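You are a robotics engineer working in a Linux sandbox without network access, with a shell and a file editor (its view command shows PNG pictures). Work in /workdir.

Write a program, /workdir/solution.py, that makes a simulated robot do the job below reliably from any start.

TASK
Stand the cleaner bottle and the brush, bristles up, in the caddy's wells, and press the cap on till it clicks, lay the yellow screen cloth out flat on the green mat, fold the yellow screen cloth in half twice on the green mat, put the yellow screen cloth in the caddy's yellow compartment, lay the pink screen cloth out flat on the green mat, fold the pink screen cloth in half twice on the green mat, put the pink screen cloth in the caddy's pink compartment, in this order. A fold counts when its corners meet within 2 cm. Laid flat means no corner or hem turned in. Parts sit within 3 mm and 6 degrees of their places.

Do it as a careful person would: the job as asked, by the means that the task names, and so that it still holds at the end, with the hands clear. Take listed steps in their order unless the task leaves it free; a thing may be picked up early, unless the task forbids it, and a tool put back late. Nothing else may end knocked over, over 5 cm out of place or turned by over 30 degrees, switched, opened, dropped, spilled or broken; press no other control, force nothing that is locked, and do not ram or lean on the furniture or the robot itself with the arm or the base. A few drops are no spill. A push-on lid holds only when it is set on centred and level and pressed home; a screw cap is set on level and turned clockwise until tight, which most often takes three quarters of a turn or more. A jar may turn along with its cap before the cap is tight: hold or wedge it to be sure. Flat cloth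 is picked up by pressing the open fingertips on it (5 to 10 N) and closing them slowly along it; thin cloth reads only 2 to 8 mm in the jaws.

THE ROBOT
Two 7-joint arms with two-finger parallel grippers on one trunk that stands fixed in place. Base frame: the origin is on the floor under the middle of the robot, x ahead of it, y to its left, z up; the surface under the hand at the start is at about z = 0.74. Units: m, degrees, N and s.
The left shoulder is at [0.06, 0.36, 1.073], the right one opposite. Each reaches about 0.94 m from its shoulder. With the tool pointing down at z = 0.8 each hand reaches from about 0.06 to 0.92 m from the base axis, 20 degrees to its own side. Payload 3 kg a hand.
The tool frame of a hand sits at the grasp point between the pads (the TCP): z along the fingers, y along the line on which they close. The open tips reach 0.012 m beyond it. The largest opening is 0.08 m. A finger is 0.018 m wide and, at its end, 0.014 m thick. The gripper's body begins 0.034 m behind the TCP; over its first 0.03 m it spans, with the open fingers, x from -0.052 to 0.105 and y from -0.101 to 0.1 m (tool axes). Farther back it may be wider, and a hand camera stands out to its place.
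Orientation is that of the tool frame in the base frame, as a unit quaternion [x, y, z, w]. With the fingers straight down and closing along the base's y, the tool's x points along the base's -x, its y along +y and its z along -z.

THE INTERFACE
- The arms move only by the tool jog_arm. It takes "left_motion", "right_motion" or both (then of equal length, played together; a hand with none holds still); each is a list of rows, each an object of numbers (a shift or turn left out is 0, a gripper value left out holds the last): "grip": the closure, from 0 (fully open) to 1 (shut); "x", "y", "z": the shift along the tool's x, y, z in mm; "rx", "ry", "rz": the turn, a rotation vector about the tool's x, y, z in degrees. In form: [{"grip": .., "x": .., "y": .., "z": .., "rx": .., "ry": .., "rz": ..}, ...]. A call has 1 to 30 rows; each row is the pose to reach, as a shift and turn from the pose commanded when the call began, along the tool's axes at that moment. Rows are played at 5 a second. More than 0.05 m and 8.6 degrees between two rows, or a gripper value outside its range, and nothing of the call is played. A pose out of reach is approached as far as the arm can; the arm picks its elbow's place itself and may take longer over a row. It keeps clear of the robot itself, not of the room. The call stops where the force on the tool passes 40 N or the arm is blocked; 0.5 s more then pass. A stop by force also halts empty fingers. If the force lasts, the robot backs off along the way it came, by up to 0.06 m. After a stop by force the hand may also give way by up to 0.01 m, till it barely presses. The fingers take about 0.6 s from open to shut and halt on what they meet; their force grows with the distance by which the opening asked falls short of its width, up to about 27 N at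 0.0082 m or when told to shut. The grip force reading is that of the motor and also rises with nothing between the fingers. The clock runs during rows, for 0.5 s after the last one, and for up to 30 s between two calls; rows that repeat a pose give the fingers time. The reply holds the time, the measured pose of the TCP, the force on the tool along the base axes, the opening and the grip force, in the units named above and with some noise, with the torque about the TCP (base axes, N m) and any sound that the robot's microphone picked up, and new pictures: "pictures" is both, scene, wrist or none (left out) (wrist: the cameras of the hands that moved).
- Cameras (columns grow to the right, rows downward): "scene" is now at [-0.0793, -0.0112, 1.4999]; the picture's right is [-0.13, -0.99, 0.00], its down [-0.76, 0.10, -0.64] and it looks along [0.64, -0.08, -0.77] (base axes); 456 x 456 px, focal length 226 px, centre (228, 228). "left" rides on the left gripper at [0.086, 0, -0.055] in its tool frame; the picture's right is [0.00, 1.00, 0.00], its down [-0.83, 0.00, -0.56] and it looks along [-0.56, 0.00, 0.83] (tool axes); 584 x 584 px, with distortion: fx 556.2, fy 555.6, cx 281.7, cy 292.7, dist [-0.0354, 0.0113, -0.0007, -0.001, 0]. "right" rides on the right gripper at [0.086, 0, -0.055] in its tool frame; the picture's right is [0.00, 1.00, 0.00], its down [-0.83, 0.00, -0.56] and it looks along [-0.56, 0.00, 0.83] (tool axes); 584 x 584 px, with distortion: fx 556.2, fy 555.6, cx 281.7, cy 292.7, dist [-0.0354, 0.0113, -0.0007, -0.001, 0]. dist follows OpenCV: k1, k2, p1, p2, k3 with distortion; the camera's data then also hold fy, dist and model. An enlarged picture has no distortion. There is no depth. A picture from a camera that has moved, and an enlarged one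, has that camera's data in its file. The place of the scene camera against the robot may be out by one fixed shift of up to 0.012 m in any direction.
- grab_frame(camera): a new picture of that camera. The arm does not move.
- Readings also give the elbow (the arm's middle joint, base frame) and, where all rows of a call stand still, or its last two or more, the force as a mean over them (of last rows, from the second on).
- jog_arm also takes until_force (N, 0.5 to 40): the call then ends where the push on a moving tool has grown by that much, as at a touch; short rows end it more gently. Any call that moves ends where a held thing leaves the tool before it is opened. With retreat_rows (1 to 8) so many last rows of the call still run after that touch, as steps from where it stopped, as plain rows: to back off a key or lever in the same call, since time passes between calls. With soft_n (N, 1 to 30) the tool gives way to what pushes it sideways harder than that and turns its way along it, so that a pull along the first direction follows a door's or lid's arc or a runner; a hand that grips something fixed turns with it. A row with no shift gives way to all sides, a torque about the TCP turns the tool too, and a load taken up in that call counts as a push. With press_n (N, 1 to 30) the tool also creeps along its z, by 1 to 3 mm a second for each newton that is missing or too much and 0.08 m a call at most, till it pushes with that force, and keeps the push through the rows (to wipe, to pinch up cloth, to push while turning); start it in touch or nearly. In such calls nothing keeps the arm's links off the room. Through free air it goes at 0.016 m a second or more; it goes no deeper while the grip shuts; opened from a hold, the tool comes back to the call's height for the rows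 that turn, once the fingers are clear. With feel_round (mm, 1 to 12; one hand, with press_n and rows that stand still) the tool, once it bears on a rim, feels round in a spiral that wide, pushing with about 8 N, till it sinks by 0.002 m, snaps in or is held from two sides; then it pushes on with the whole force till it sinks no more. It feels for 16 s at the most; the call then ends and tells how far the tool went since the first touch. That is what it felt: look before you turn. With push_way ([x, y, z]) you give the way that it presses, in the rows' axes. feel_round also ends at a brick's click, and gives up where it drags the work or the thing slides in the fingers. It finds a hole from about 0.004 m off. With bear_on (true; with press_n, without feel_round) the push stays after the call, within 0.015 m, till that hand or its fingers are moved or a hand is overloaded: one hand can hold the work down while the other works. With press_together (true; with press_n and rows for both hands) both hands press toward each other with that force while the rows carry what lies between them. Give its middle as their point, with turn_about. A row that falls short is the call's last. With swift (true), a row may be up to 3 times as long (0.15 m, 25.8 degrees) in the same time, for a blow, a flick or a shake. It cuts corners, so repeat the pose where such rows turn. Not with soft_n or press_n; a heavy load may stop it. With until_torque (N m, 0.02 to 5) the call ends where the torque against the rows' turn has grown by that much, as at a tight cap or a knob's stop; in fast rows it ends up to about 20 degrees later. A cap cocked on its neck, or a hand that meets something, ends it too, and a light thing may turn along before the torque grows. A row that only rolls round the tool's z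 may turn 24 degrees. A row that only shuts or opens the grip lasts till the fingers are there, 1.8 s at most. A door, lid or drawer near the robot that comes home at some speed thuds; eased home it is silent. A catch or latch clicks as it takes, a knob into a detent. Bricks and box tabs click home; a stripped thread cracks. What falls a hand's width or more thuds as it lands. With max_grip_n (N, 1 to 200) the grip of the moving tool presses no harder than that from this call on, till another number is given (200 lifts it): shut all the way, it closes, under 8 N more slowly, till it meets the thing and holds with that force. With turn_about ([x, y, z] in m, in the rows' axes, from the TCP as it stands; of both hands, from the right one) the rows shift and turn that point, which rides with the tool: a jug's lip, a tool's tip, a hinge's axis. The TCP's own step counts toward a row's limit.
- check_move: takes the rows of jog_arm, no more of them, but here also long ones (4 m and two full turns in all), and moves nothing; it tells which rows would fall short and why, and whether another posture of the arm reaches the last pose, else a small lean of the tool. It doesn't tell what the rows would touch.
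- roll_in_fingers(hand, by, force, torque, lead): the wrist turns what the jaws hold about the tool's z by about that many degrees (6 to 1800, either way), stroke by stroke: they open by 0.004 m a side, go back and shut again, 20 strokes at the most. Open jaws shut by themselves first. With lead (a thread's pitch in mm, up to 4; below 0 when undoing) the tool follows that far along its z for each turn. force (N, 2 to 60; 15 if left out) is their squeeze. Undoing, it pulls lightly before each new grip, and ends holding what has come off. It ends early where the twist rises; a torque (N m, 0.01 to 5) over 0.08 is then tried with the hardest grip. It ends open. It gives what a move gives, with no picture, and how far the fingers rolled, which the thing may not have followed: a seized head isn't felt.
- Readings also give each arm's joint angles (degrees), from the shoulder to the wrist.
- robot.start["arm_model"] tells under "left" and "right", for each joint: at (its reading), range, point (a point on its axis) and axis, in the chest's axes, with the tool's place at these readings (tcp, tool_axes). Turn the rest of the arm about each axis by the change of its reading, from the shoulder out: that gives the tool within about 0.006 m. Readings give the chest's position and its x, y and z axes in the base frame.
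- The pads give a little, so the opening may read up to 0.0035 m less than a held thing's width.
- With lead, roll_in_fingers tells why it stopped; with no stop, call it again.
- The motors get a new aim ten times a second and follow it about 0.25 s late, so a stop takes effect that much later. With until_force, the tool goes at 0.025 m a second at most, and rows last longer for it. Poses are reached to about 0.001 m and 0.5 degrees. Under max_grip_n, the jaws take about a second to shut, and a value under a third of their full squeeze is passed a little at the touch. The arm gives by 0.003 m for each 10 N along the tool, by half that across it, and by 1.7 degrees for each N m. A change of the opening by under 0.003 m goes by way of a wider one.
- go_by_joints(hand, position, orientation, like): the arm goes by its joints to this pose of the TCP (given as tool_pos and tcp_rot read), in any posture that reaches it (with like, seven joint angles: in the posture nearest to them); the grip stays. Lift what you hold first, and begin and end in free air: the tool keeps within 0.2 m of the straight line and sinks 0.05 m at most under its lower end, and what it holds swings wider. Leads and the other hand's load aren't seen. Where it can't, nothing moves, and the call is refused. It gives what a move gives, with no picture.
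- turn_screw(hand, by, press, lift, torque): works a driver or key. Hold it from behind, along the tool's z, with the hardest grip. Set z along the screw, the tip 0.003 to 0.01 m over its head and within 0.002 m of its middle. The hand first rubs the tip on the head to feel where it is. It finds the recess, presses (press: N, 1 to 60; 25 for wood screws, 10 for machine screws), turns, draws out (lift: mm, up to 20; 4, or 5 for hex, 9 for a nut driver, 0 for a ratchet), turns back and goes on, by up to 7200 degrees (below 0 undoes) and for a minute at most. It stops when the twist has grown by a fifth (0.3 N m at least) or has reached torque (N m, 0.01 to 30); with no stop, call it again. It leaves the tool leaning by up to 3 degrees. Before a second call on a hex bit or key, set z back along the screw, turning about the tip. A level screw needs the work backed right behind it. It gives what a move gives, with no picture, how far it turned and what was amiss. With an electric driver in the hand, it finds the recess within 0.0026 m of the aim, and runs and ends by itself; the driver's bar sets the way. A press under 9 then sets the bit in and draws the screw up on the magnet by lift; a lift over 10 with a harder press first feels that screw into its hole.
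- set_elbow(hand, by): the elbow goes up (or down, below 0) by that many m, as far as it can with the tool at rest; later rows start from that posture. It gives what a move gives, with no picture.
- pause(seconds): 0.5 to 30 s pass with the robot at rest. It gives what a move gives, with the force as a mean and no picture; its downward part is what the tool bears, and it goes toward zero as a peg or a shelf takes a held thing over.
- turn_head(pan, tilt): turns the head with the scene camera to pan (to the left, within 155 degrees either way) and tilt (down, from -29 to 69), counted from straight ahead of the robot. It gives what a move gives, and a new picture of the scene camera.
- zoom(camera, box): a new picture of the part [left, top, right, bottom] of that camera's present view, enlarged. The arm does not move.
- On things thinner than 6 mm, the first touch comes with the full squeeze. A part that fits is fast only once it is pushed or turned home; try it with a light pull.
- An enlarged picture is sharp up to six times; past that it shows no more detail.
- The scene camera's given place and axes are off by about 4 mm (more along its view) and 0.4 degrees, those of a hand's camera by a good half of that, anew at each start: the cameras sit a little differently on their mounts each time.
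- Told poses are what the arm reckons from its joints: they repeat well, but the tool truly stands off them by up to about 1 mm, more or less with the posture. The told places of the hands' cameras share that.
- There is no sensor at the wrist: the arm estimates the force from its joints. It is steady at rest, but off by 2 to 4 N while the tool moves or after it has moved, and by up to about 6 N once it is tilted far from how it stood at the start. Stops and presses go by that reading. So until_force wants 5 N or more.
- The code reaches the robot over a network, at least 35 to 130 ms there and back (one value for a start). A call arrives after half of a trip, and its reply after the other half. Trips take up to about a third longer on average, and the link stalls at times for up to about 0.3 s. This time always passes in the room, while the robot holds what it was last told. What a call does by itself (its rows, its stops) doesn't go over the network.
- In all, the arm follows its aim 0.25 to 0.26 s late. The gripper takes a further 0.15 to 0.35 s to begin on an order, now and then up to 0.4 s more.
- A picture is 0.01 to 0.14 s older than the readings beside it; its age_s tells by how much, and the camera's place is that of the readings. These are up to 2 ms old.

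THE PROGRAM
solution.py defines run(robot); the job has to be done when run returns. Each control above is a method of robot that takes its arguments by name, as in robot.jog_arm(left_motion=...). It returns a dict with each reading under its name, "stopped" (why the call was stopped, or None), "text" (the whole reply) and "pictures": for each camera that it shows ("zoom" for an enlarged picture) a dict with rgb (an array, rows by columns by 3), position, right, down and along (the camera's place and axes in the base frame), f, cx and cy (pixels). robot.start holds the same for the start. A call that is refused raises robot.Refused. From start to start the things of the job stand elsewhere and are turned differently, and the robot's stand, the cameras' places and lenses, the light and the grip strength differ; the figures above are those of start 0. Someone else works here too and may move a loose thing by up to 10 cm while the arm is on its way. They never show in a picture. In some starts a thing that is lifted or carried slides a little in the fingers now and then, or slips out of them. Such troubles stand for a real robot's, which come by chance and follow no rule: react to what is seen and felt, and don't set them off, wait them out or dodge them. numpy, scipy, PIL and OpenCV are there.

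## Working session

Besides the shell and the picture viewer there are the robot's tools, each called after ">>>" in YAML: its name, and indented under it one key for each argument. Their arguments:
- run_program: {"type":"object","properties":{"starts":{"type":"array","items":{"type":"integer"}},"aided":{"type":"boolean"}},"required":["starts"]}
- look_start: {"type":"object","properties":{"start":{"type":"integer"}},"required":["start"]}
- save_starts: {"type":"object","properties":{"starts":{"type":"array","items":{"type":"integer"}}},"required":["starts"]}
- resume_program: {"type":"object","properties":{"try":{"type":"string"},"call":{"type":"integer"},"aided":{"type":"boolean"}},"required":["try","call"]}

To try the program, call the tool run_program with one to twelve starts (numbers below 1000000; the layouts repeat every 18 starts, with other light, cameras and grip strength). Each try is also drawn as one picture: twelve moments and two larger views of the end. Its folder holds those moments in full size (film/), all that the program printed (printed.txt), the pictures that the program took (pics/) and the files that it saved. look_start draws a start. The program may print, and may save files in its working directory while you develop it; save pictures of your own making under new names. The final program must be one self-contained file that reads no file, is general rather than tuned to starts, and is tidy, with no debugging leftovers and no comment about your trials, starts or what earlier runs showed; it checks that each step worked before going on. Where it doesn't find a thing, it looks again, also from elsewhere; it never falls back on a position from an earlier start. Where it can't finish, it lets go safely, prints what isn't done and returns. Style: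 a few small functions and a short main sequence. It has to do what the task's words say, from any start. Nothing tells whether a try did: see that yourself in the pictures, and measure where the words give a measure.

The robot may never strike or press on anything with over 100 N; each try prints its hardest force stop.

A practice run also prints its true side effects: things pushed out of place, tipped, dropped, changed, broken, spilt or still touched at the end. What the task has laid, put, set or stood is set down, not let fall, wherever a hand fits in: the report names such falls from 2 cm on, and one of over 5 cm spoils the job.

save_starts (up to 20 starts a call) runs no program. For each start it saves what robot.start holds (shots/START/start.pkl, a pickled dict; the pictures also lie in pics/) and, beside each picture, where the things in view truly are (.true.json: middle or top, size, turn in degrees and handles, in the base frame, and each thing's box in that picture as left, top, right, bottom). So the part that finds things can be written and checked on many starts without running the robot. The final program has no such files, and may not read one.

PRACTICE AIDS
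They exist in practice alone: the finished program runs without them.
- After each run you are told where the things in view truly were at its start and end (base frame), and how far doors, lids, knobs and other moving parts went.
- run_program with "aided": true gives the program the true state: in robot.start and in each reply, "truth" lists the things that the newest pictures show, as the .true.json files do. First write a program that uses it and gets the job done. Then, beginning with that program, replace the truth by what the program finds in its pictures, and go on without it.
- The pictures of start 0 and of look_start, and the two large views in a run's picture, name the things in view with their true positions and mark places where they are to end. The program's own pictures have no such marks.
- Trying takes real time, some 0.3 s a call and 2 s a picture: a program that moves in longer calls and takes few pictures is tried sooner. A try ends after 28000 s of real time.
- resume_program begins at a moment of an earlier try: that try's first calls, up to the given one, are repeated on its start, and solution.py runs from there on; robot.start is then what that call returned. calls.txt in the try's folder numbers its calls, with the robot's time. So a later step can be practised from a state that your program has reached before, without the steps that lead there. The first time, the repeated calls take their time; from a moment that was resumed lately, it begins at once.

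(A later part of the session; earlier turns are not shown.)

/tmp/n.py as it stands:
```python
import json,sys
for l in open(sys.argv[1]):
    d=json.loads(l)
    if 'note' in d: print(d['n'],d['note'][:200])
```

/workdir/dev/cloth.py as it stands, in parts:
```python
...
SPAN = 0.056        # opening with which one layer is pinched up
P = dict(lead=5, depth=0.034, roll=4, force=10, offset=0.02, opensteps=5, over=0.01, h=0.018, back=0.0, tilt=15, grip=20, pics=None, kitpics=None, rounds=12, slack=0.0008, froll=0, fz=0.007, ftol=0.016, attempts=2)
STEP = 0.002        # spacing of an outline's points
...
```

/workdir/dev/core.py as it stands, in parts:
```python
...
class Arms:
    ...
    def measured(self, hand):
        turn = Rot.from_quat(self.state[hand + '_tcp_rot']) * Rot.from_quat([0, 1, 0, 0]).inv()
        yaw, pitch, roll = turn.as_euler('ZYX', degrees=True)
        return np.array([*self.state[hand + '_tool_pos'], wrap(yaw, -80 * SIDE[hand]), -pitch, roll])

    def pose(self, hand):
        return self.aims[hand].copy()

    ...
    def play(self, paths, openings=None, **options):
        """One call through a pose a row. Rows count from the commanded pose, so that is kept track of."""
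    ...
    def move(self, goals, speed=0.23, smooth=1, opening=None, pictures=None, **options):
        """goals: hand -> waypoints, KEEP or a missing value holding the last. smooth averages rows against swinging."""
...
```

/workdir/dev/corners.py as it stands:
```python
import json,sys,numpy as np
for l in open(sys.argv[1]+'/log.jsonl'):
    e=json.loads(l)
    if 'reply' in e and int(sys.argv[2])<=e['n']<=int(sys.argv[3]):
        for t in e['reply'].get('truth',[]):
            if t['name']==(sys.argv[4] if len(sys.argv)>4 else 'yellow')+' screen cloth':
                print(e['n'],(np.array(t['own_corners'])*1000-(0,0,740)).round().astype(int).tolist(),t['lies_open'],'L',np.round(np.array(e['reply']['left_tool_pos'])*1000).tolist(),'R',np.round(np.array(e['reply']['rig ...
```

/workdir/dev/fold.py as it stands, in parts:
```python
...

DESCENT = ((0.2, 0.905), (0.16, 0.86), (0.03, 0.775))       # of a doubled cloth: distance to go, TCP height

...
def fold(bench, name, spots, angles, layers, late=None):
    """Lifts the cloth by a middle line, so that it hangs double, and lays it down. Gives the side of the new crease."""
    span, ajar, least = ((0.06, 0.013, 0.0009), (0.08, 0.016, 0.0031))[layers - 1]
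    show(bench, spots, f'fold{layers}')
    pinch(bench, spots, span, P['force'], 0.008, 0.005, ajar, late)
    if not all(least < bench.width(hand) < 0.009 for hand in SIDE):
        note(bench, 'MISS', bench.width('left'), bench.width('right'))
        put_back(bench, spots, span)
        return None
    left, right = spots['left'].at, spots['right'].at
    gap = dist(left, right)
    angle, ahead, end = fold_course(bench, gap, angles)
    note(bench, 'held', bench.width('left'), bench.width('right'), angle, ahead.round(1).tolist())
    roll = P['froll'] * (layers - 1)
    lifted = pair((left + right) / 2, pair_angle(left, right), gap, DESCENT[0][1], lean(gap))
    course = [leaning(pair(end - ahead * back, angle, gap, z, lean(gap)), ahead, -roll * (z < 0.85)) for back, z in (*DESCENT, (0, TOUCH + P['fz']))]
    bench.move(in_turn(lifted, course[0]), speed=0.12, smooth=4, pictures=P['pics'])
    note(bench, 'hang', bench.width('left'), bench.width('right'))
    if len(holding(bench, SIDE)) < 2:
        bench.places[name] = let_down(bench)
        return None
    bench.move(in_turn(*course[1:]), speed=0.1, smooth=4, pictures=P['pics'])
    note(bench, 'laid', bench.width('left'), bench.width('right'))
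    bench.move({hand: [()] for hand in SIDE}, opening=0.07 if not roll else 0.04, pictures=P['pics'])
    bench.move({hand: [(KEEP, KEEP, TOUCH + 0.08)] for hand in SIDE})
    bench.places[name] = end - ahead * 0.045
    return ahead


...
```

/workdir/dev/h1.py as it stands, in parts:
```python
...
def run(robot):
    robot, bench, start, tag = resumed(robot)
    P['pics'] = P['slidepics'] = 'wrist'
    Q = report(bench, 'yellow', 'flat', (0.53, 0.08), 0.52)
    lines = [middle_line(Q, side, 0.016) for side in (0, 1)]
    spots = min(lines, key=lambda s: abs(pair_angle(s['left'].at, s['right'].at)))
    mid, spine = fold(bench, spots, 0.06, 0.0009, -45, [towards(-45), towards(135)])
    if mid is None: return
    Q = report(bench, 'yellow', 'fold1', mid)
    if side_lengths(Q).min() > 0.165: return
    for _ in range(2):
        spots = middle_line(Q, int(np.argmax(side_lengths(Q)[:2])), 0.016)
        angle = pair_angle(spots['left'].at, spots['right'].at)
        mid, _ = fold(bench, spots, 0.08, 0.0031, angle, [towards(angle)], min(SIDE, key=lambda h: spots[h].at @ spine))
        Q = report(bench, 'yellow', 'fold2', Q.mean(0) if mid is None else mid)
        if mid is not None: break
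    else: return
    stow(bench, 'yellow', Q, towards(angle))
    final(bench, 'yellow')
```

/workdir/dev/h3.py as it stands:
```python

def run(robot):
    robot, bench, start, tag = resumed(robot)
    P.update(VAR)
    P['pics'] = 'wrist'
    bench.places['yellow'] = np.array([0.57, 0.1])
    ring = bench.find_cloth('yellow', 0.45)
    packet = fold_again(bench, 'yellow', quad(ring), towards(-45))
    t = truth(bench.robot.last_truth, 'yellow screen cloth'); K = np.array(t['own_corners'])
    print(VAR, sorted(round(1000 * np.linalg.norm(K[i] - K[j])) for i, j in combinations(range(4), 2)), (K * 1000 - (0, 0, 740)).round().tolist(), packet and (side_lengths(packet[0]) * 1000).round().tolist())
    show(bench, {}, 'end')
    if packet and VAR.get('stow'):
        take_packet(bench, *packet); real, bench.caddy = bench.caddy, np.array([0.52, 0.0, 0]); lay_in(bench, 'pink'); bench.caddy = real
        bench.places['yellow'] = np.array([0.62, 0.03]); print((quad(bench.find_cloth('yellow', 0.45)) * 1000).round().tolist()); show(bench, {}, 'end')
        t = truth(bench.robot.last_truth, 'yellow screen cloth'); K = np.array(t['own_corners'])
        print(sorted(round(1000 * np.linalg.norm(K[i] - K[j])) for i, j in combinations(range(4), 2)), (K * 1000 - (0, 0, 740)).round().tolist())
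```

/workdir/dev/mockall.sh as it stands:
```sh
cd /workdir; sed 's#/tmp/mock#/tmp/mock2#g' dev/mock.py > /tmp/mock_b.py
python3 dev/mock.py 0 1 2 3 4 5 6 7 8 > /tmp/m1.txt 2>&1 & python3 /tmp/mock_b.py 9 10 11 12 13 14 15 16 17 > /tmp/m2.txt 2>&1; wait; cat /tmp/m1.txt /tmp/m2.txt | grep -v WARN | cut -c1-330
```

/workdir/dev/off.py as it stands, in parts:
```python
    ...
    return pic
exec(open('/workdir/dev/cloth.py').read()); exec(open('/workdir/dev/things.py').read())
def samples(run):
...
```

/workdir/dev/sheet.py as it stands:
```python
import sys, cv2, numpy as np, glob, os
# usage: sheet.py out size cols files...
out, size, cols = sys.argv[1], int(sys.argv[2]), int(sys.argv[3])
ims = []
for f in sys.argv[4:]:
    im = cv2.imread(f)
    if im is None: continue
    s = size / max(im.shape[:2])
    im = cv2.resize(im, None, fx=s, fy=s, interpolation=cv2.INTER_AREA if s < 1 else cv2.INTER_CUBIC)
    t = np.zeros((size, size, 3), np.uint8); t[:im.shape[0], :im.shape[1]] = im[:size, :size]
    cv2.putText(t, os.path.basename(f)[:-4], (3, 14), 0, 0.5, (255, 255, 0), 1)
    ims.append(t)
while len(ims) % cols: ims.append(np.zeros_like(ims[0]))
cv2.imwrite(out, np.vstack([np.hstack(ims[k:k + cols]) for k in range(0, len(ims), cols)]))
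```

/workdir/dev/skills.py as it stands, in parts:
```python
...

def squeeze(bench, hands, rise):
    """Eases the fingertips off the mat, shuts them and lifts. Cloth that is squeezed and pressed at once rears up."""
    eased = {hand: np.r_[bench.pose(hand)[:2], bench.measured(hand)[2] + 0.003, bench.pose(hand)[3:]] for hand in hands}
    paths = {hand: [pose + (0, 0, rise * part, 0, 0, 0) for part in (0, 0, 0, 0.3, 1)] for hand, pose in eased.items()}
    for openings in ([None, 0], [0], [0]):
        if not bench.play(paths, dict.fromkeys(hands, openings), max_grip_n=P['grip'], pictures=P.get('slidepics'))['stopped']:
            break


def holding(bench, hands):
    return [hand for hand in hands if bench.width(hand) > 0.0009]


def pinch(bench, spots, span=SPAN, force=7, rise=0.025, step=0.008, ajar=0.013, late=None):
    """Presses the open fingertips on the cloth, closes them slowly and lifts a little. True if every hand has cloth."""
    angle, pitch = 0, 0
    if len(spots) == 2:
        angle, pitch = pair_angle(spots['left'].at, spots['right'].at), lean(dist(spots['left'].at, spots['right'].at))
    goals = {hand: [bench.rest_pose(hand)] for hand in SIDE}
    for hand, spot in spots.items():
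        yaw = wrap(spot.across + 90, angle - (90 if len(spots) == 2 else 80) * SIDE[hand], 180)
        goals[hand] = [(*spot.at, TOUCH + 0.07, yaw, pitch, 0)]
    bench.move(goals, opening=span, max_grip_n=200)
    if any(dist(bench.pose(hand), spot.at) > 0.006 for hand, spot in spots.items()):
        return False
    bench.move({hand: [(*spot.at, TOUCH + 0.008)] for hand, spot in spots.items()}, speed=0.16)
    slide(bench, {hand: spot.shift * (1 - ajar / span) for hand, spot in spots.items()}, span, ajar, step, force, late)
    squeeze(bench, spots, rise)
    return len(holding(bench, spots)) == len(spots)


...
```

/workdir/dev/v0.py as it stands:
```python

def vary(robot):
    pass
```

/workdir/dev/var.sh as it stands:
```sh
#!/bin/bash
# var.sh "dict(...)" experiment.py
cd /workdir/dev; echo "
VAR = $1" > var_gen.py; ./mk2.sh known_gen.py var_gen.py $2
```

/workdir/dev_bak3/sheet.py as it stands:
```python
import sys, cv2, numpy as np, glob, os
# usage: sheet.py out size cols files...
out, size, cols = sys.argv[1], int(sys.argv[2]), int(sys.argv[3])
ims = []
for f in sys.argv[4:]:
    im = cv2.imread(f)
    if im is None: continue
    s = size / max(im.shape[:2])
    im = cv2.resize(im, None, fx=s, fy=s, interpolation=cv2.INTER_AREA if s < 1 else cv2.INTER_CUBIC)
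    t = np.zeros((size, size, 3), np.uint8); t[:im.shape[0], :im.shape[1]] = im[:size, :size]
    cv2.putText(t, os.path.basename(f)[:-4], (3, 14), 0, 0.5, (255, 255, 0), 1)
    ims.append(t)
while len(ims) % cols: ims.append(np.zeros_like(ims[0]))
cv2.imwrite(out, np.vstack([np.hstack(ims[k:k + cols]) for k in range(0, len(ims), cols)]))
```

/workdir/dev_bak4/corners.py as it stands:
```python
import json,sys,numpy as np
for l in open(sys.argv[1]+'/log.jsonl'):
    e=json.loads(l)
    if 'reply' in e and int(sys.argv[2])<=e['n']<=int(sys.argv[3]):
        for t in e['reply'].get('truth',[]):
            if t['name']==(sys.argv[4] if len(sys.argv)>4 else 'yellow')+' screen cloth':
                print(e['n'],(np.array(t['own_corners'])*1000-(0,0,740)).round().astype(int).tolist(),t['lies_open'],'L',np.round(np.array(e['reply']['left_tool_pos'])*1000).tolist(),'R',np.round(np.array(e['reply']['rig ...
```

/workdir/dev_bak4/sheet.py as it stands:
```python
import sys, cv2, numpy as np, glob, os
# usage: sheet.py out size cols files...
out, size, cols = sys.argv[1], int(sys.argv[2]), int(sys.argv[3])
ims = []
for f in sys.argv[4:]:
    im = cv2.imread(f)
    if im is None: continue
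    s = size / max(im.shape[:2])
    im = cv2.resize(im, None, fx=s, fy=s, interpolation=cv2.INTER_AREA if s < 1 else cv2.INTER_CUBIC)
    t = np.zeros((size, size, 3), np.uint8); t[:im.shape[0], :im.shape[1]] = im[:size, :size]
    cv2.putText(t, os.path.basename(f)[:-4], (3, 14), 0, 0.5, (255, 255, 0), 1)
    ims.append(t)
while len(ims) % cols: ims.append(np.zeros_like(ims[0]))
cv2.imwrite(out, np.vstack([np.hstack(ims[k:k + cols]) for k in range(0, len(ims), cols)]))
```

>>> resume_program:
  try: "runs/032_start3"
  call: 57
  aided: true

```text
start 3: the program ran to its end; ended at 173 s after 10 calls; force stops 0; side effects: none; picture: runs/033_start3/film.png
truly, at the start (base frame, m): cleaning caddy middle [0.591, -0.241, 0.758], turned -90.0 degrees; screen cleaner bottle middle [0.541, -0.241, 0.803], turned -90.0 degrees; dusting brush middle [0.641, -0.181, 0.791], turned -90.0 degrees; bottle cap middle [0.446, -0.176, 0.76], turned 90.0 degrees; yellow screen cloth middle [0.489, 0.358, 0.758], its own corners [[0.429, 0.288, 0.741], [0.477, 0.364, 0.741], [0.534, 0.458, 0.741], [0.571, 0.385, 0.753]], 21% lying open; green mat top [0.607, -0.075, 0.74], turned -90.0 degrees; caddy's yellow compartment top [0.494, -0.214, 0.744], turned -90.0 degrees; pink screen cloth middle [0.725, 0.354, 0.761], its own corners [[0.634, 0.305, 0.741], [0.67, 0.413, 0.742], [0.682, 0.453, 0.769], [0.799, 0.278, 0.767]], 27% lying open; caddy's pink compartment top [0.688, -0.214, 0.744], turned -90.0 degrees; orange t-shirt middle [0.57, -0.547, 0.793], its own corners (two of the hem, then the upper outer ends) [[0.691, -0.526, 0.795], [0.687, -0.591, 0.79], [0.6, -0.618, 0.791], [0.605, -0.475, 0.793]], the middle of its top edge [0.696,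 -0.547, 0.789], 28% lying open; folded orange t-shirt middle [0.58, -0.553, 0.771], turned -89.0 degrees; folded orange t-shirt middle [0.588, -0.548, 0.75], turned -91.0 degrees
truly, at the end (base frame, m): cleaning caddy middle [0.591, -0.241, 0.758], turned -90.0 degrees; screen cleaner bottle middle [0.541, -0.241, 0.803], turned -90.0 degrees; dusting brush middle [0.645, -0.179, 0.791], turned -107.0 degrees; bottle cap middle [0.446, -0.176, 0.76], turned 90.0 degrees; yellow screen cloth middle [0.506, 0.0, 0.745], its own corners [[0.572, 0.073, 0.743], [0.56, 0.08, 0.742], [0.574, 0.072, 0.743], [0.586, 0.055, 0.743]], 27% lying open; green mat top [0.607, -0.075, 0.74], turned -90.0 degrees; caddy's yellow compartment top [0.494, -0.214, 0.744], turned -90.0 degrees; pink screen cloth middle [0.752, 0.434, 0.756], its own corners [[0.713, 0.381, 0.741], [0.729, 0.419, 0.741], [0.765, 0.501, 0.743], [0.765, 0.44, 0.798]], 17% lying open; caddy's pink compartment top [0.688, -0.214, 0.744], turned -90.0 degrees; orange t-shirt middle [0.57, -0.547, 0.793], its own corners (two of the hem, then the upper outer ends) [[0.691, -0.526, 0.795], [0.687, -0.591, 0.79], [0.6, -0.618, 0.791], [0.605, -0.475, 0.793]], the middle of its top edge [0.696, -0.547, 0.789], 28% lying open; folded orange t-shirt middle [0.58, -0.553, 0.771], turned -89.0 degrees; folded orange t-shirt middle [0.588, -0.548, 0.75], turned -91.0 degrees
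{'stow': 1} [2, 14, 16, 21, 23, 36] [[572.0, 73.0, 3.0], [560.0, 80.0, 2.0], [574.0, 72.0, 3.0], [586.0, 55.0, 3.0]] None
```

```bash
cd /workdir; python3 dev/corners.py runs/033_start3 0 60; python3 /tmp/n.py runs/033_start3/log.jsonl | grep -v seen; ls runs/033_start3/pics/*.png; python3 dev/sheet.py view/a.png 400 4 $(ls runs/033_start3/pics/*.png | tail -7) runs/033_start3/o1.jpg
```

```text
1 [[418, 40, 1], [414, 42, 1], [624, 253, 2], [629, 248, 1]] 0.51 L [570.0, 40.0, 1099.0] R [450.0, -273.0, 1031.0]
2 [[418, 40, 1], [414, 42, 1], [624, 253, 2], [629, 248, 1]] 0.51 L [528.0, 138.0, 823.0] R [612.0, 58.0, 822.0]
3 [[418, 40, 1], [415, 42, 1], [624, 253, 2], [629, 248, 1]] 0.52 L [528.0, 138.0, 761.0] R [612.0, 58.0, 760.0]
4 [[440, 63, 1], [438, 64, 2], [601, 231, 1], [606, 228, 1]] 0.42 L [530.0, 136.0, 756.0] R [612.0, 60.0, 756.0]
5 [[443, 68, 1], [441, 69, 2], [597, 225, 1], [609, 223, 1]] 0.39 L [529.0, 137.0, 766.0] R [610.0, 59.0, 763.0]
6 [[655, 71, 35], [657, 75, 42], [671, 70, 39], [660, 49, 23]] 0.07 L [660.0, 59.0, 904.0] R [658.0, -57.0, 902.0]
7 [[572, 70, 2], [561, 77, 2], [574, 68, 3], [586, 50, 3]] 0.24 L [460.0, 58.0, 762.0] R [460.0, -57.0, 760.0]
8 [[572, 74, 2], [560, 80, 2], [574, 72, 3], [586, 55, 3]] 0.27 L [460.0, 59.0, 762.0] R [460.0, -57.0, 760.0]
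9 [[572, 73, 3], [560, 80, 2], [574, 72, 3], [586, 55, 3]] 0.27 L [460.0, 59.0, 831.0] R [459.0, -57.0, 832.0]
10 [[572, 73, 3], [560, 80, 2], [574, 72, 3], [586, 55, 3]] 0.27 L [506.0, -61.0, 1097.0] R [449.0, -273.0, 1030.0]
0 errors {'left': [0.00114, -0.00069, 0.00375, -0.00418, -0.00355, 0.00323], 'right': [0.00334, -0.00495, 0.00205, -0.00455, -0.00458, -0.00069]}
0 caddy [0.591, -0.241, -90.0]
1 shape 0 yellow 0.51 [4, 7, 296, 296, 298, 298] [148, 299, 146, 298] 6
1 act 0 fold2
5 held 0.0042 0.0046 0 [-1.0, -0.0]
6 hang 0.0042 0.0046
7 laid 0.0053 0.0046
10 shape 1 yellow 0.27 [2, 14, 16, 21, 23, 36] [153, 147, 156, 165] 17
10 act 1 end
runs/033_start3/pics/080_left.png
runs/033_start3/pics/080_right.png
runs/033_start3/pics/081_left.png
runs/033_start3/pics/081_right.png
runs/033_start3/pics/088_left.png
runs/033_start3/pics/088_right.png
runs/033_start3/pics/089_left.png
runs/033_start3/pics/089_right.png
runs/033_start3/pics/091_left.png
runs/033_start3/pics/091_right.png
runs/033_start3/pics/093_left.png
runs/033_start3/pics/093_right.png
```

View /workdir/view/a.png

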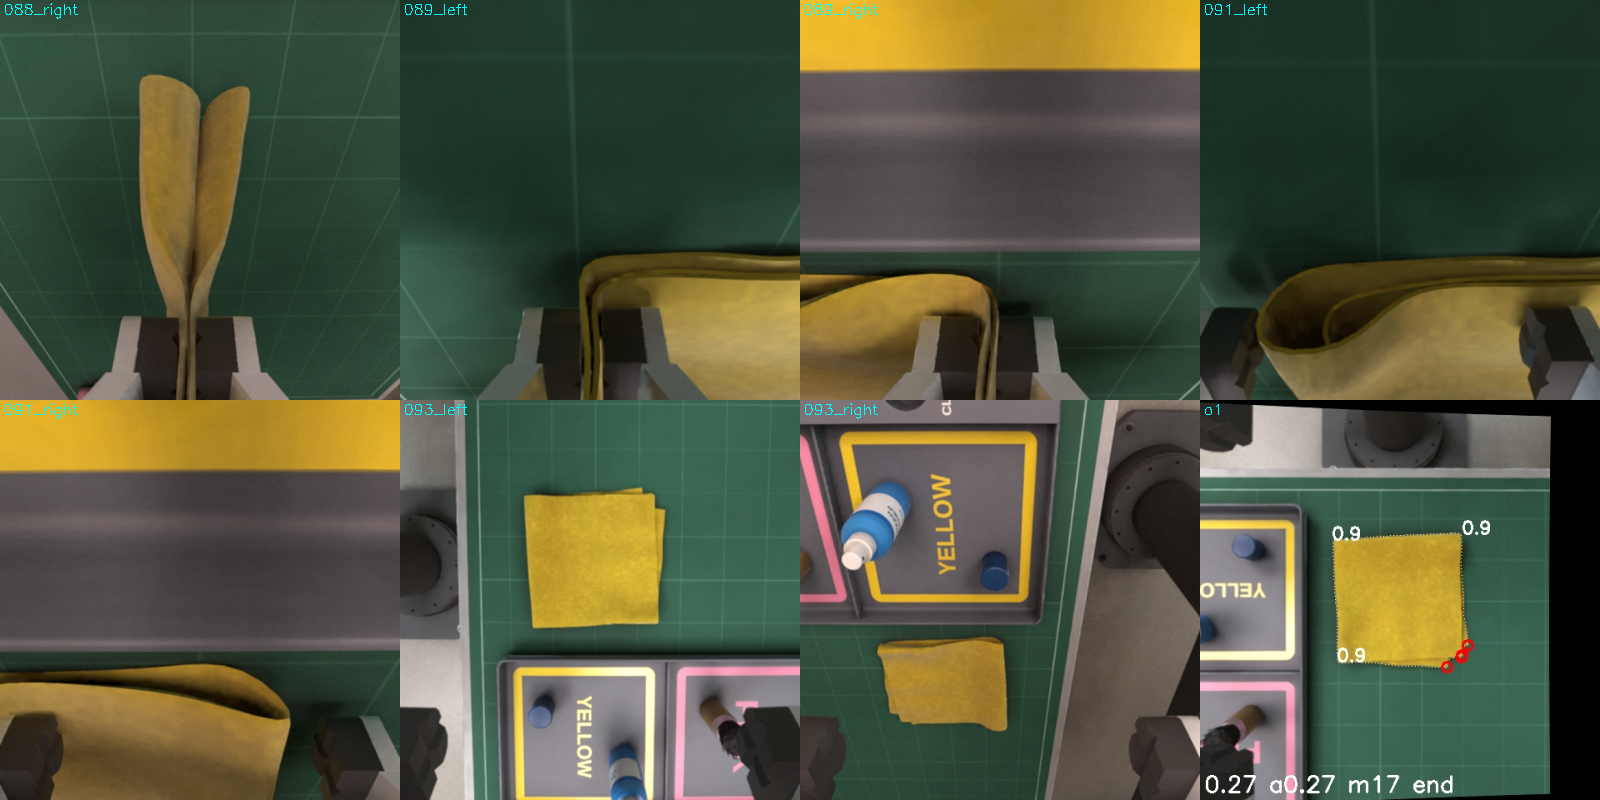

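```bash
cd /workdir; python3 dev/sheet.py view/a.png 520 3 runs/033_start3/pics/088_left.png runs/033_start3/pics/089_left.png runs/033_start3/pics/091_left.png runs/032_start3/pics/066_left.png runs/032_start3/pics/067_left.png runs/032_start3/pics/071_left.png
```

```text
(no output)
```

View /workdir/view/a.png

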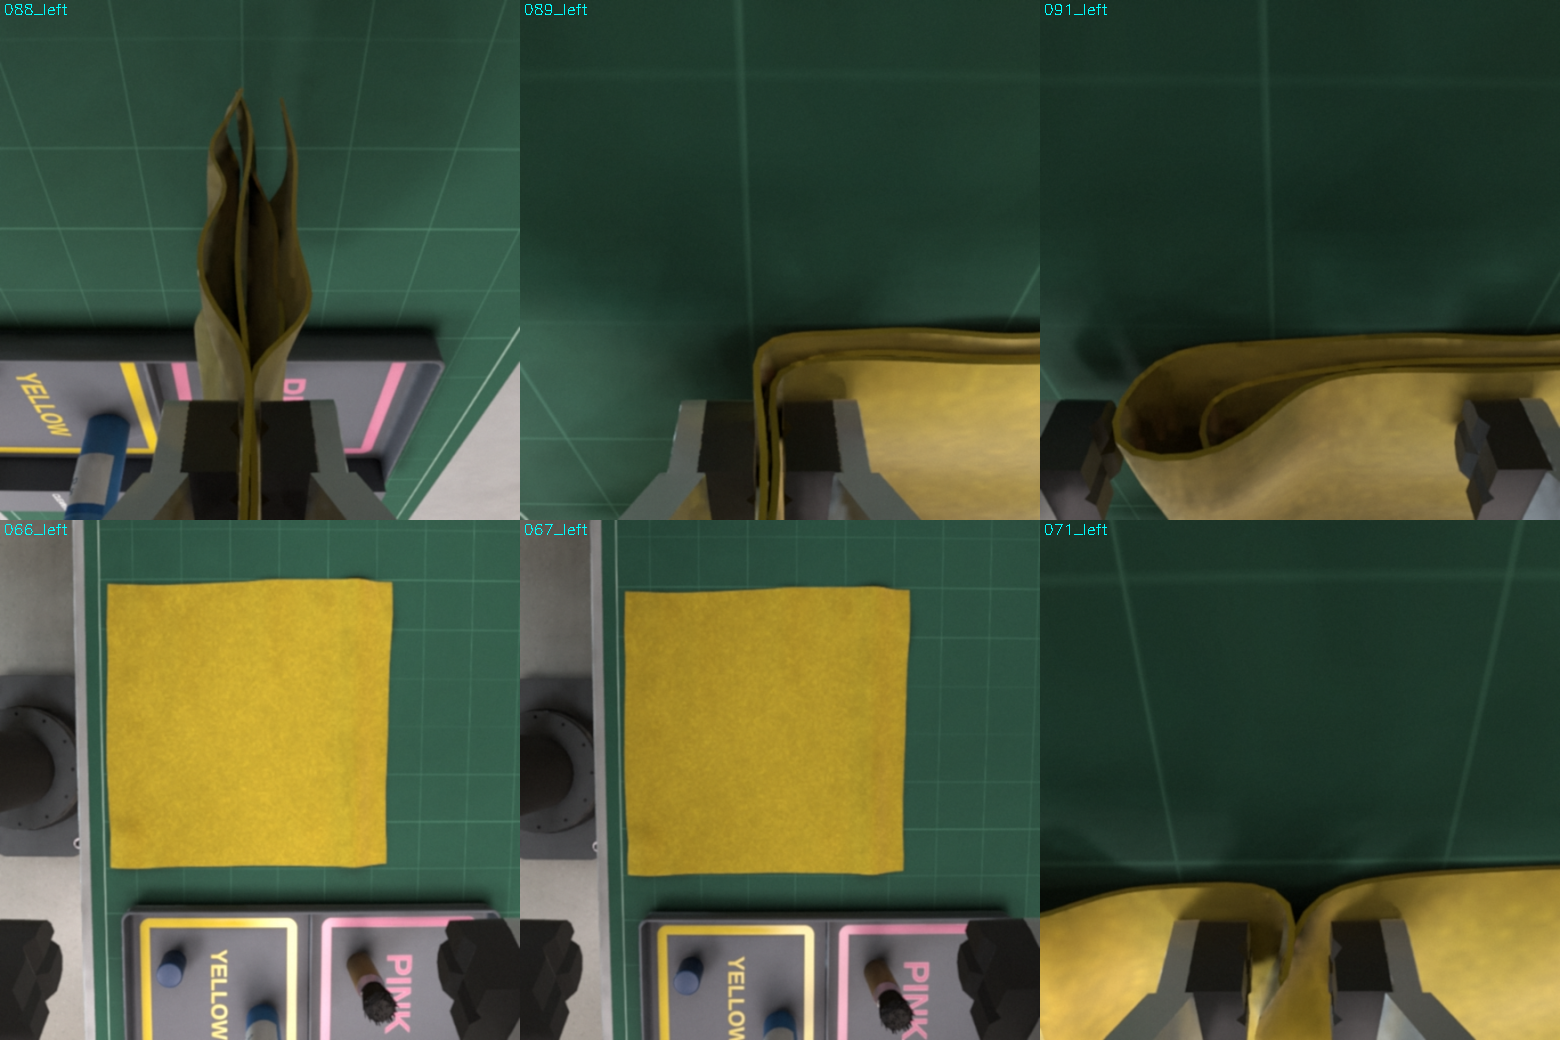

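```bash
cd /workdir; python3 - <<'E'
p='dev/skills.py'; s=open(p).read()
a=s.index("def squeeze("); b=s.index("def holding(")
s=s[:a]+'''def squeeze(bench, hands, rise, ease=0.003):
    """Eases the fingertips off the mat, shuts them and lifts. Cloth that is squeezed and pressed at once rears up."""
    eased = {hand: np.r_[bench.pose(hand)[:2], bench.measured(hand)[2] + ease, bench.pose(hand)[3:]] for hand in hands}
    if ease > 0.004:
        bench.move({hand: [pose] for hand, pose in eased.items()}, speed=0.04, pictures=P.get('slidepics'))
    paths = {hand: [pose + (0, 0, rise * part, 0, 0, 0) for part in (0, 0, 0, 0.3, 1)] for hand, pose in eased.items()}
    for openings in ([None, 0], [0], [0]):
        if not bench.play(paths, dict.fromkeys(hands, openings), max_grip_n=P['grip'], pictures=P.get('slidepics'))['stopped']:
            break


'''+s[b:]
s=s.replace("ajar=0.013, late=None):","ajar=0.013, late=None, ease=0.003):").replace("squeeze(bench, spots, rise)","squeeze(bench, spots, rise, ease)")
open(p,'w').write(s)
p='dev/fold.py'; s=open(p).read()
s=s.replace("((0.06, 0.013, 0.0009), (0.08, 0.016, 0.0031))[layers - 1]","((0.06, 0.013, 0.0009), (P['span2'], P['ajar2'], 0.0031))[layers - 1]")
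s=s.replace("0.005, ajar, late)","0.005, ajar, late, P['ease'][layers - 1])")
s=s.replace("DESCENT = ((0.2, 0.905), (0.16, 0.86), (0.03, 0.775))","DESCENT = ((0.2, 0.92), (0.16, 0.87), (0.03, 0.775))")
open(p,'w').write(s)
p='dev/cloth.py'; s=open(p).read()
s=s.replace("attempts=2)","attempts=2, span2=0.08, ajar2=0.016, ease=(0.003, 0.003))")
open(p,'w').write(s)
p='dev/h3.py'; s=open(p).read()
s=s.replace("P['pics'] = 'wrist'","P['pics'] = P['slidepics'] = 'wrist'")
open(p,'w').write(s)
E
dev/var.sh "dict(ease=(0.003,0.02))" h3.py
```

```text
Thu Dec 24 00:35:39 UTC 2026
```

>>> resume_program:
  try: "runs/032_start3"
  call: 57
  aided: true

```text
start 3: the program ran to its end; ended at 176 s after 11 calls; force stops 0; side effects: none; picture: runs/034_start3/film.png
truly, at the start (base frame, m): cleaning caddy middle [0.591, -0.241, 0.758], turned -90.0 degrees; screen cleaner bottle middle [0.541, -0.241, 0.803], turned -90.0 degrees; dusting brush middle [0.641, -0.181, 0.791], turned -90.0 degrees; bottle cap middle [0.446, -0.176, 0.76], turned 90.0 degrees; yellow screen cloth middle [0.489, 0.358, 0.758], its own corners [[0.429, 0.288, 0.741], [0.477, 0.364, 0.741], [0.534, 0.458, 0.741], [0.571, 0.385, 0.753]], 21% lying open; green mat top [0.607, -0.075, 0.74], turned -90.0 degrees; caddy's yellow compartment top [0.494, -0.214, 0.744], turned -90.0 degrees; pink screen cloth middle [0.725, 0.354, 0.761], its own corners [[0.634, 0.305, 0.741], [0.67, 0.413, 0.742], [0.682, 0.453, 0.769], [0.799, 0.278, 0.767]], 27% lying open; caddy's pink compartment top [0.688, -0.214, 0.744], turned -90.0 degrees; orange t-shirt middle [0.57, -0.547, 0.793], its own corners (two of the hem, then the upper outer ends) [[0.691, -0.526, 0.795], [0.687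, -0.591, 0.79], [0.6, -0.618, 0.791], [0.605, -0.475, 0.793]], the middle of its top edge [0.696, -0.547, 0.789], 28% lying open; folded orange t-shirt middle [0.58, -0.553, 0.771], turned -89.0 degrees; folded orange t-shirt middle [0.588, -0.548, 0.75], turned -91.0 degrees
truly, at the end (base frame, m): cleaning caddy middle [0.591, -0.241, 0.758], turned -90.0 degrees; screen cleaner bottle middle [0.541, -0.241, 0.803], turned -90.0 degrees; dusting brush middle [0.645, -0.179, 0.791], turned -107.0 degrees; bottle cap middle [0.446, -0.176, 0.76], turned 90.0 degrees; yellow screen cloth middle [0.516, 0.004, 0.745], its own corners [[0.584, 0.072, 0.742], [0.573, 0.079, 0.742], [0.584, 0.079, 0.744], [0.585, 0.072, 0.743]], 26% lying open; green mat top [0.607, -0.075, 0.74], turned -90.0 degrees; caddy's yellow compartment top [0.494, -0.214, 0.744], turned -90.0 degrees; pink screen cloth middle [0.752, 0.434, 0.756], its own corners [[0.713, 0.381, 0.741], [0.729, 0.419, 0.741], [0.765, 0.501, 0.743], [0.765, 0.44, 0.798]], 17% lying open; caddy's pink compartment top [0.688, -0.214, 0.744], turned -90.0 degrees; orange t-shirt middle [0.57, -0.547, 0.793], its own corners (two of the hem, then the upper outer ends) [[0.691, -0.526, 0.795], [0.687, -0.591, 0.79], [0.6, -0.618, 0.791], [0.605, -0.475, 0.793]], the middle of its top edge [0.696, -0.547, 0.789], 28% lying open; folded orange t-shirt middle [0.58, -0.553, 0.771], turned -89.0 degrees; folded orange t-shirt middle [0.588, -0.548, 0.75], turned -91.0 degrees
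{'ease': (0.003, 0.02)} [1, 7, 7, 11, 13, 14] [[584.0, 72.0, 2.0], [573.0, 79.0, 2.0], [584.0, 79.0, 4.0], [585.0, 72.0, 3.0]] [152.0, 153.0, 152.0, 149.0]
```

```bash
cd /workdir; R=$(ls -d runs/* | tail -1); python3 dev/corners.py $R 3 9; python3 /tmp/n.py $R/log.jsonl | grep -v "seen\|errors\|caddy"; python3 dev/sheet.py view/a.png 390 4 $(ls $R/pics/*left.png | tail -7) $R/o1.jpg
```

```text
3 [[418, 40, 1], [415, 42, 1], [624, 253, 2], [629, 248, 1]] 0.52 L [527.0, 138.0, 761.0] R [612.0, 58.0, 760.0]
4 [[441, 63, 1], [439, 65, 2], [602, 231, 2], [606, 227, 1]] 0.42 L [530.0, 137.0, 756.0] R [612.0, 60.0, 756.0]
5 [[440, 64, 1], [438, 65, 2], [601, 230, 2], [606, 227, 1]] 0.42 L [528.0, 137.0, 776.0] R [611.0, 59.0, 773.0]
6 [[442, 70, 1], [440, 71, 2], [594, 229, 2], [599, 226, 1]] 0.4 L [530.0, 136.0, 784.0] R [612.0, 59.0, 783.0]
7 [[652, 69, 34], [656, 75, 39], [660, 73, 40], [662, 66, 32]] 0.06 L [660.0, 58.0, 920.0] R [660.0, -56.0, 920.0]
8 [[580, 73, 2], [569, 79, 2], [579, 81, 4], [581, 74, 3]] 0.24 L [462.0, 58.0, 765.0] R [460.0, -56.0, 761.0]
9 [[584, 72, 2], [573, 79, 2], [584, 79, 4], [585, 73, 3]] 0.26 L [462.0, 57.0, 766.0] R [460.0, -57.0, 760.0]
1 shape 0 yellow 0.51 [4, 7, 296, 296, 298, 298] [148, 299, 146, 298] 6
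1 act 0 fold2
6 held 0.0048 0.0047 0 [-1.0, -0.0]
7 hang 0.0048 0.0047
8 laid 0.0055 0.0049
11 shape 1 yellow 0.26 [1, 7, 7, 11, 13, 14] [152, 153, 152, 149] 6
11 act 1 end
```

View /workdir/view/a.png

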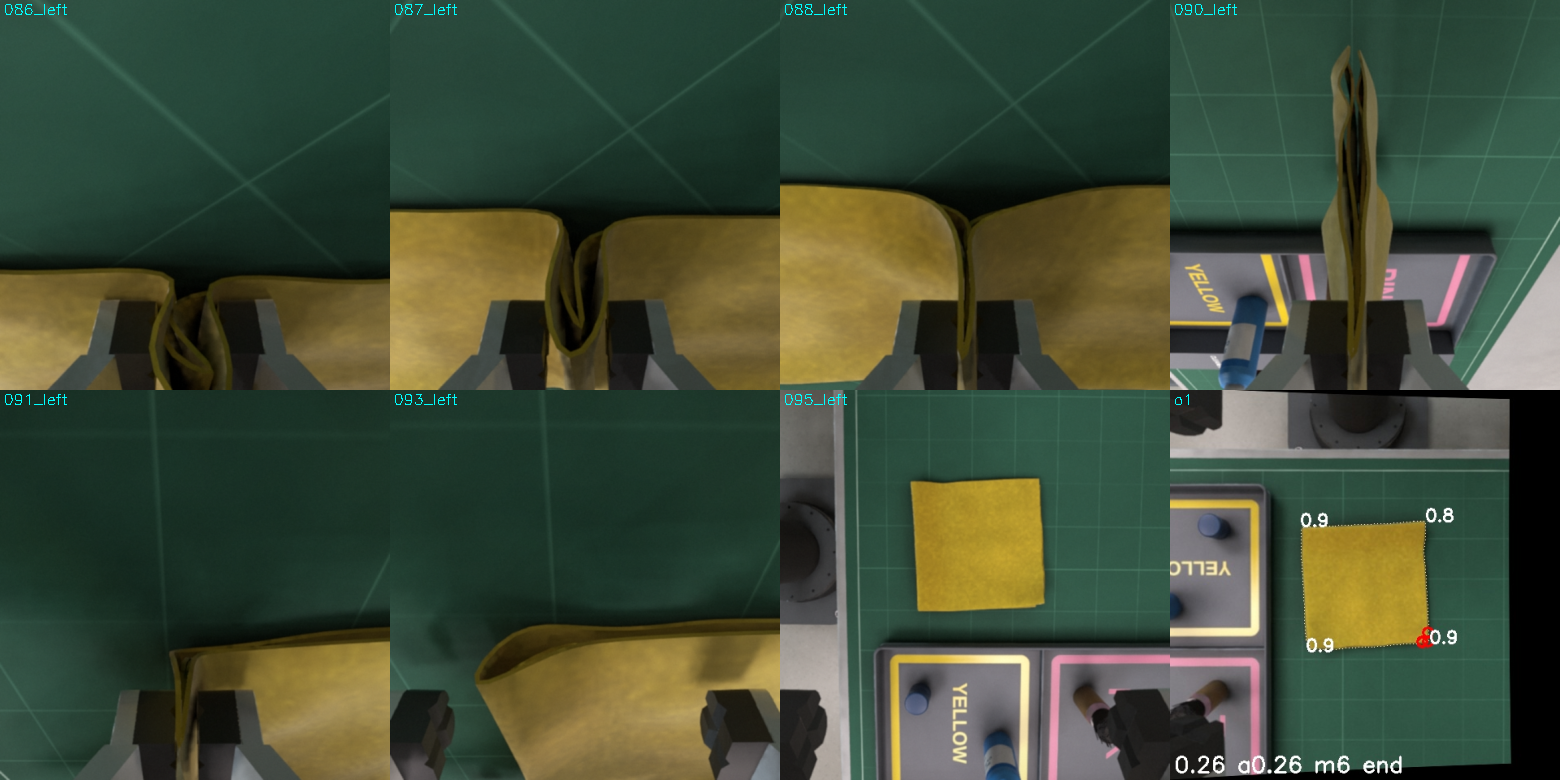

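```bash
cd /workdir; cp /tmp/n.py dev/n.py; dev/var.sh "dict(ease=(0.003,0.02),froll=20,fz=0.011,stow=1)" h3.py
```

```text
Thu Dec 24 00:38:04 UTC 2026
```

>>> resume_program:
  try: "runs/032_start3"
  call: 57
  aided: true

```text
start 3: the program ran to its end; ended at 201 s after 20 calls; force stops 0; side effects: none; picture: runs/035_start3/film.png
truly, at the start (base frame, m): cleaning caddy middle [0.591, -0.241, 0.758], turned -90.0 degrees; screen cleaner bottle middle [0.541, -0.241, 0.803], turned -90.0 degrees; dusting brush middle [0.641, -0.181, 0.791], turned -90.0 degrees; bottle cap middle [0.446, -0.176, 0.76], turned 90.0 degrees; yellow screen cloth middle [0.489, 0.358, 0.758], its own corners [[0.429, 0.288, 0.741], [0.477, 0.364, 0.741], [0.534, 0.458, 0.741], [0.571, 0.385, 0.753]], 21% lying open; green mat top [0.607, -0.075, 0.74], turned -90.0 degrees; caddy's yellow compartment top [0.494, -0.214, 0.744], turned -90.0 degrees; pink screen cloth middle [0.725, 0.354, 0.761], its own corners [[0.634, 0.305, 0.741], [0.67, 0.413, 0.742], [0.682, 0.453, 0.769], [0.799, 0.278, 0.767]], 27% lying open; caddy's pink compartment top [0.688, -0.214, 0.744], turned -90.0 degrees; orange t-shirt middle [0.57, -0.547, 0.793], its own corners (two of the hem, then the upper outer ends) [[0.691, -0.526, 0.795], [0.687, -0.591, 0.79], [0.6, -0.618, 0.791], [0.605, -0.475, 0.793]], the middle of its top edge [0.696, -0.547, 0.789], 28% lying open; folded orange t-shirt middle [0.58, -0.553, 0.771], turned -89.0 degrees; folded orange t-shirt middle [0.588, -0.548, 0.75], turned -91.0 degrees
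truly, at the end (base frame, m): cleaning caddy middle [0.591, -0.241, 0.758], turned -90.0 degrees; screen cleaner bottle middle [0.541, -0.241, 0.803], turned -90.0 degrees; dusting brush middle [0.645, -0.179, 0.791], turned -107.0 degrees; bottle cap middle [0.446, -0.176, 0.76], turned 90.0 degrees; yellow screen cloth middle [0.621, 0.027, 0.749], its own corners [[0.676, 0.082, 0.741], [0.632, 0.082, 0.741], [0.65, 0.136, 0.741], [0.694, 0.076, 0.741]], 29% lying open; green mat top [0.607, -0.075, 0.74], turned -90.0 degrees; caddy's yellow compartment top [0.494, -0.214, 0.744], turned -90.0 degrees; caddy's pink compartment top [0.688, -0.214, 0.744], turned -90.0 degrees; orange t-shirt middle [0.57, -0.547, 0.793], its own corners (two of the hem, then the upper outer ends) [[0.691, -0.526, 0.795], [0.687, -0.591, 0.79], [0.6, -0.618, 0.791], [0.605, -0.475, 0.793]], the middle of its top edge [0.696, -0.547, 0.789], 28% lying open; folded orange t-shirt middle [0.58, -0.553, 0.771], turned -89.0 degrees; folded orange t-shirt middle [0.588, -0.548, 0.75], turned -91.0 degrees
{'ease': (0.003, 0.02), 'froll': 20, 'fz': 0.011, 'stow': 1} [6, 9, 10, 14, 16, 22] [[590.0, 74.0, 1.0], [576.0, 82.0, 2.0], [586.0, 81.0, 4.0], [594.0, 70.0, 1.0]] [153.0, 151.0, 148.0, 159.0]
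[[522.0, 100.0], [574.0, -52.0], [718.0, -48.0], [674.0, 129.0]]
[19, 44, 57, 60, 62, 74] [[676.0, 82.0, 1.0], [632.0, 82.0, 1.0], [650.0, 136.0, 1.0], [694.0, 76.0, 1.0]]
```

```bash
cd /workdir; R=$(ls -d runs/* | tail -1); python3 dev/corners.py $R 4 30; python3 dev/n.py $R/log.jsonl | grep -v "seen\|errors\|caddy"; python3 dev/sheet.py view/a.png 390 4 $(ls $R/pics/*right.png | tail -10) $R/o1.jpg $R/o2.jpg
```

```text
4 [[440, 62, 1], [439, 63, 2], [602, 231, 2], [607, 227, 1]] 0.42 L [530.0, 136.0, 756.0] R [612.0, 60.0, 756.0]
5 [[439, 63, 1], [437, 64, 2], [602, 230, 2], [607, 227, 1]] 0.42 L [528.0, 137.0, 762.0] R [609.0, 59.0, 760.0]
6 [[441, 69, 1], [439, 71, 2], [592, 229, 2], [597, 226, 1]] 0.4 L [530.0, 136.0, 784.0] R [612.0, 59.0, 783.0]
7 [[652, 70, 33], [658, 77, 43], [663, 71, 39], [662, 63, 30]] 0.07 L [660.0, 58.0, 919.0] R [660.0, -57.0, 919.0]
8 [[589, 74, 1], [575, 82, 1], [585, 81, 4], [593, 70, 2]] 0.25 L [460.0, 58.0, 766.0] R [460.0, -57.0, 765.0]
9 [[590, 74, 1], [576, 82, 2], [586, 81, 4], [594, 70, 1]] 0.27 L [461.0, 57.0, 767.0] R [460.0, -57.0, 765.0]
10 [[590, 74, 1], [576, 82, 2], [586, 81, 4], [594, 70, 1]] 0.27 L [460.0, 59.0, 830.0] R [460.0, -57.0, 833.0]
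11 [[590, 74, 1], [576, 82, 2], [586, 81, 4], [594, 70, 1]] 0.27 L [505.0, -59.0, 1096.0] R [451.0, -273.0, 1030.0]
12 [[590, 74, 1], [576, 82, 2], [586, 81, 4], [594, 70, 1]] 0.27 L [450.0, 278.0, 1030.0] R [445.0, -0.0, 768.0]
13 [[595, 79, 1], [582, 86, 2], [570, 95, 1], [600, 75, 2]] 0.26 L [450.0, 278.0, 1031.0] R [468.0, -2.0, 757.0]
14 [[597, 79, 2], [582, 86, 2], [543, 107, 1], [601, 75, 2]] 0.27 L [450.0, 278.0, 1031.0] R [470.0, -2.0, 767.0]
15 [[554, 60, 24], [557, 63, 34], [593, 98, 85], [562, 49, 20]] 0.09 L [450.0, 278.0, 1031.0] R [561.0, 6.0, 927.0]
16 [[685, 80, 31], [669, 83, 36], [708, 126, 90], [697, 73, 27]] 0.09 L [450.0, 278.0, 1031.0] R [687.0, 33.0, 934.0]
17 [[674, 82, 1], [632, 82, 1], [648, 135, 1], [694, 76, 1]] 0.28 L [450.0, 278.0, 1031.0] R [572.0, 33.0, 769.0]
18 [[676, 82, 1], [633, 82, 1], [650, 136, 1], [694, 76, 1]] 0.27 L [450.0, 278.0, 1031.0] R [572.0, 34.0, 770.0]
19 [[676, 82, 1], [632, 82, 1], [650, 136, 1], [694, 76, 1]] 0.29 L [450.0, 278.0, 1031.0] R [572.0, 32.0, 915.0]
20 [[676, 82, 1], [632, 82, 1], [650, 136, 1], [694, 76, 1]] 0.29 L [620.0, -31.0, 1099.0] R [450.0, -274.0, 1026.0]
1 shape 0 yellow 0.51 [4, 7, 296, 296, 298, 298] [148, 299, 146, 298] 6
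1 act 0 fold2
6 held 0.0042 0.0047 0 [-1.0, -0.0]
7 hang 0.0042 0.0047
8 laid 0.0048 0.0048
11 shape 1 yellow 0.27 [6, 9, 10, 14, 16, 22] [153, 151, 148, 159] 10
11 act 1 end
14 held 0.0036
16 over 0.0025 0.0
20 shape 2 yellow 0.29 [19, 44, 57, 60, 62, 74] [161, 144, 183, 155] 25
20 act 2 end
```

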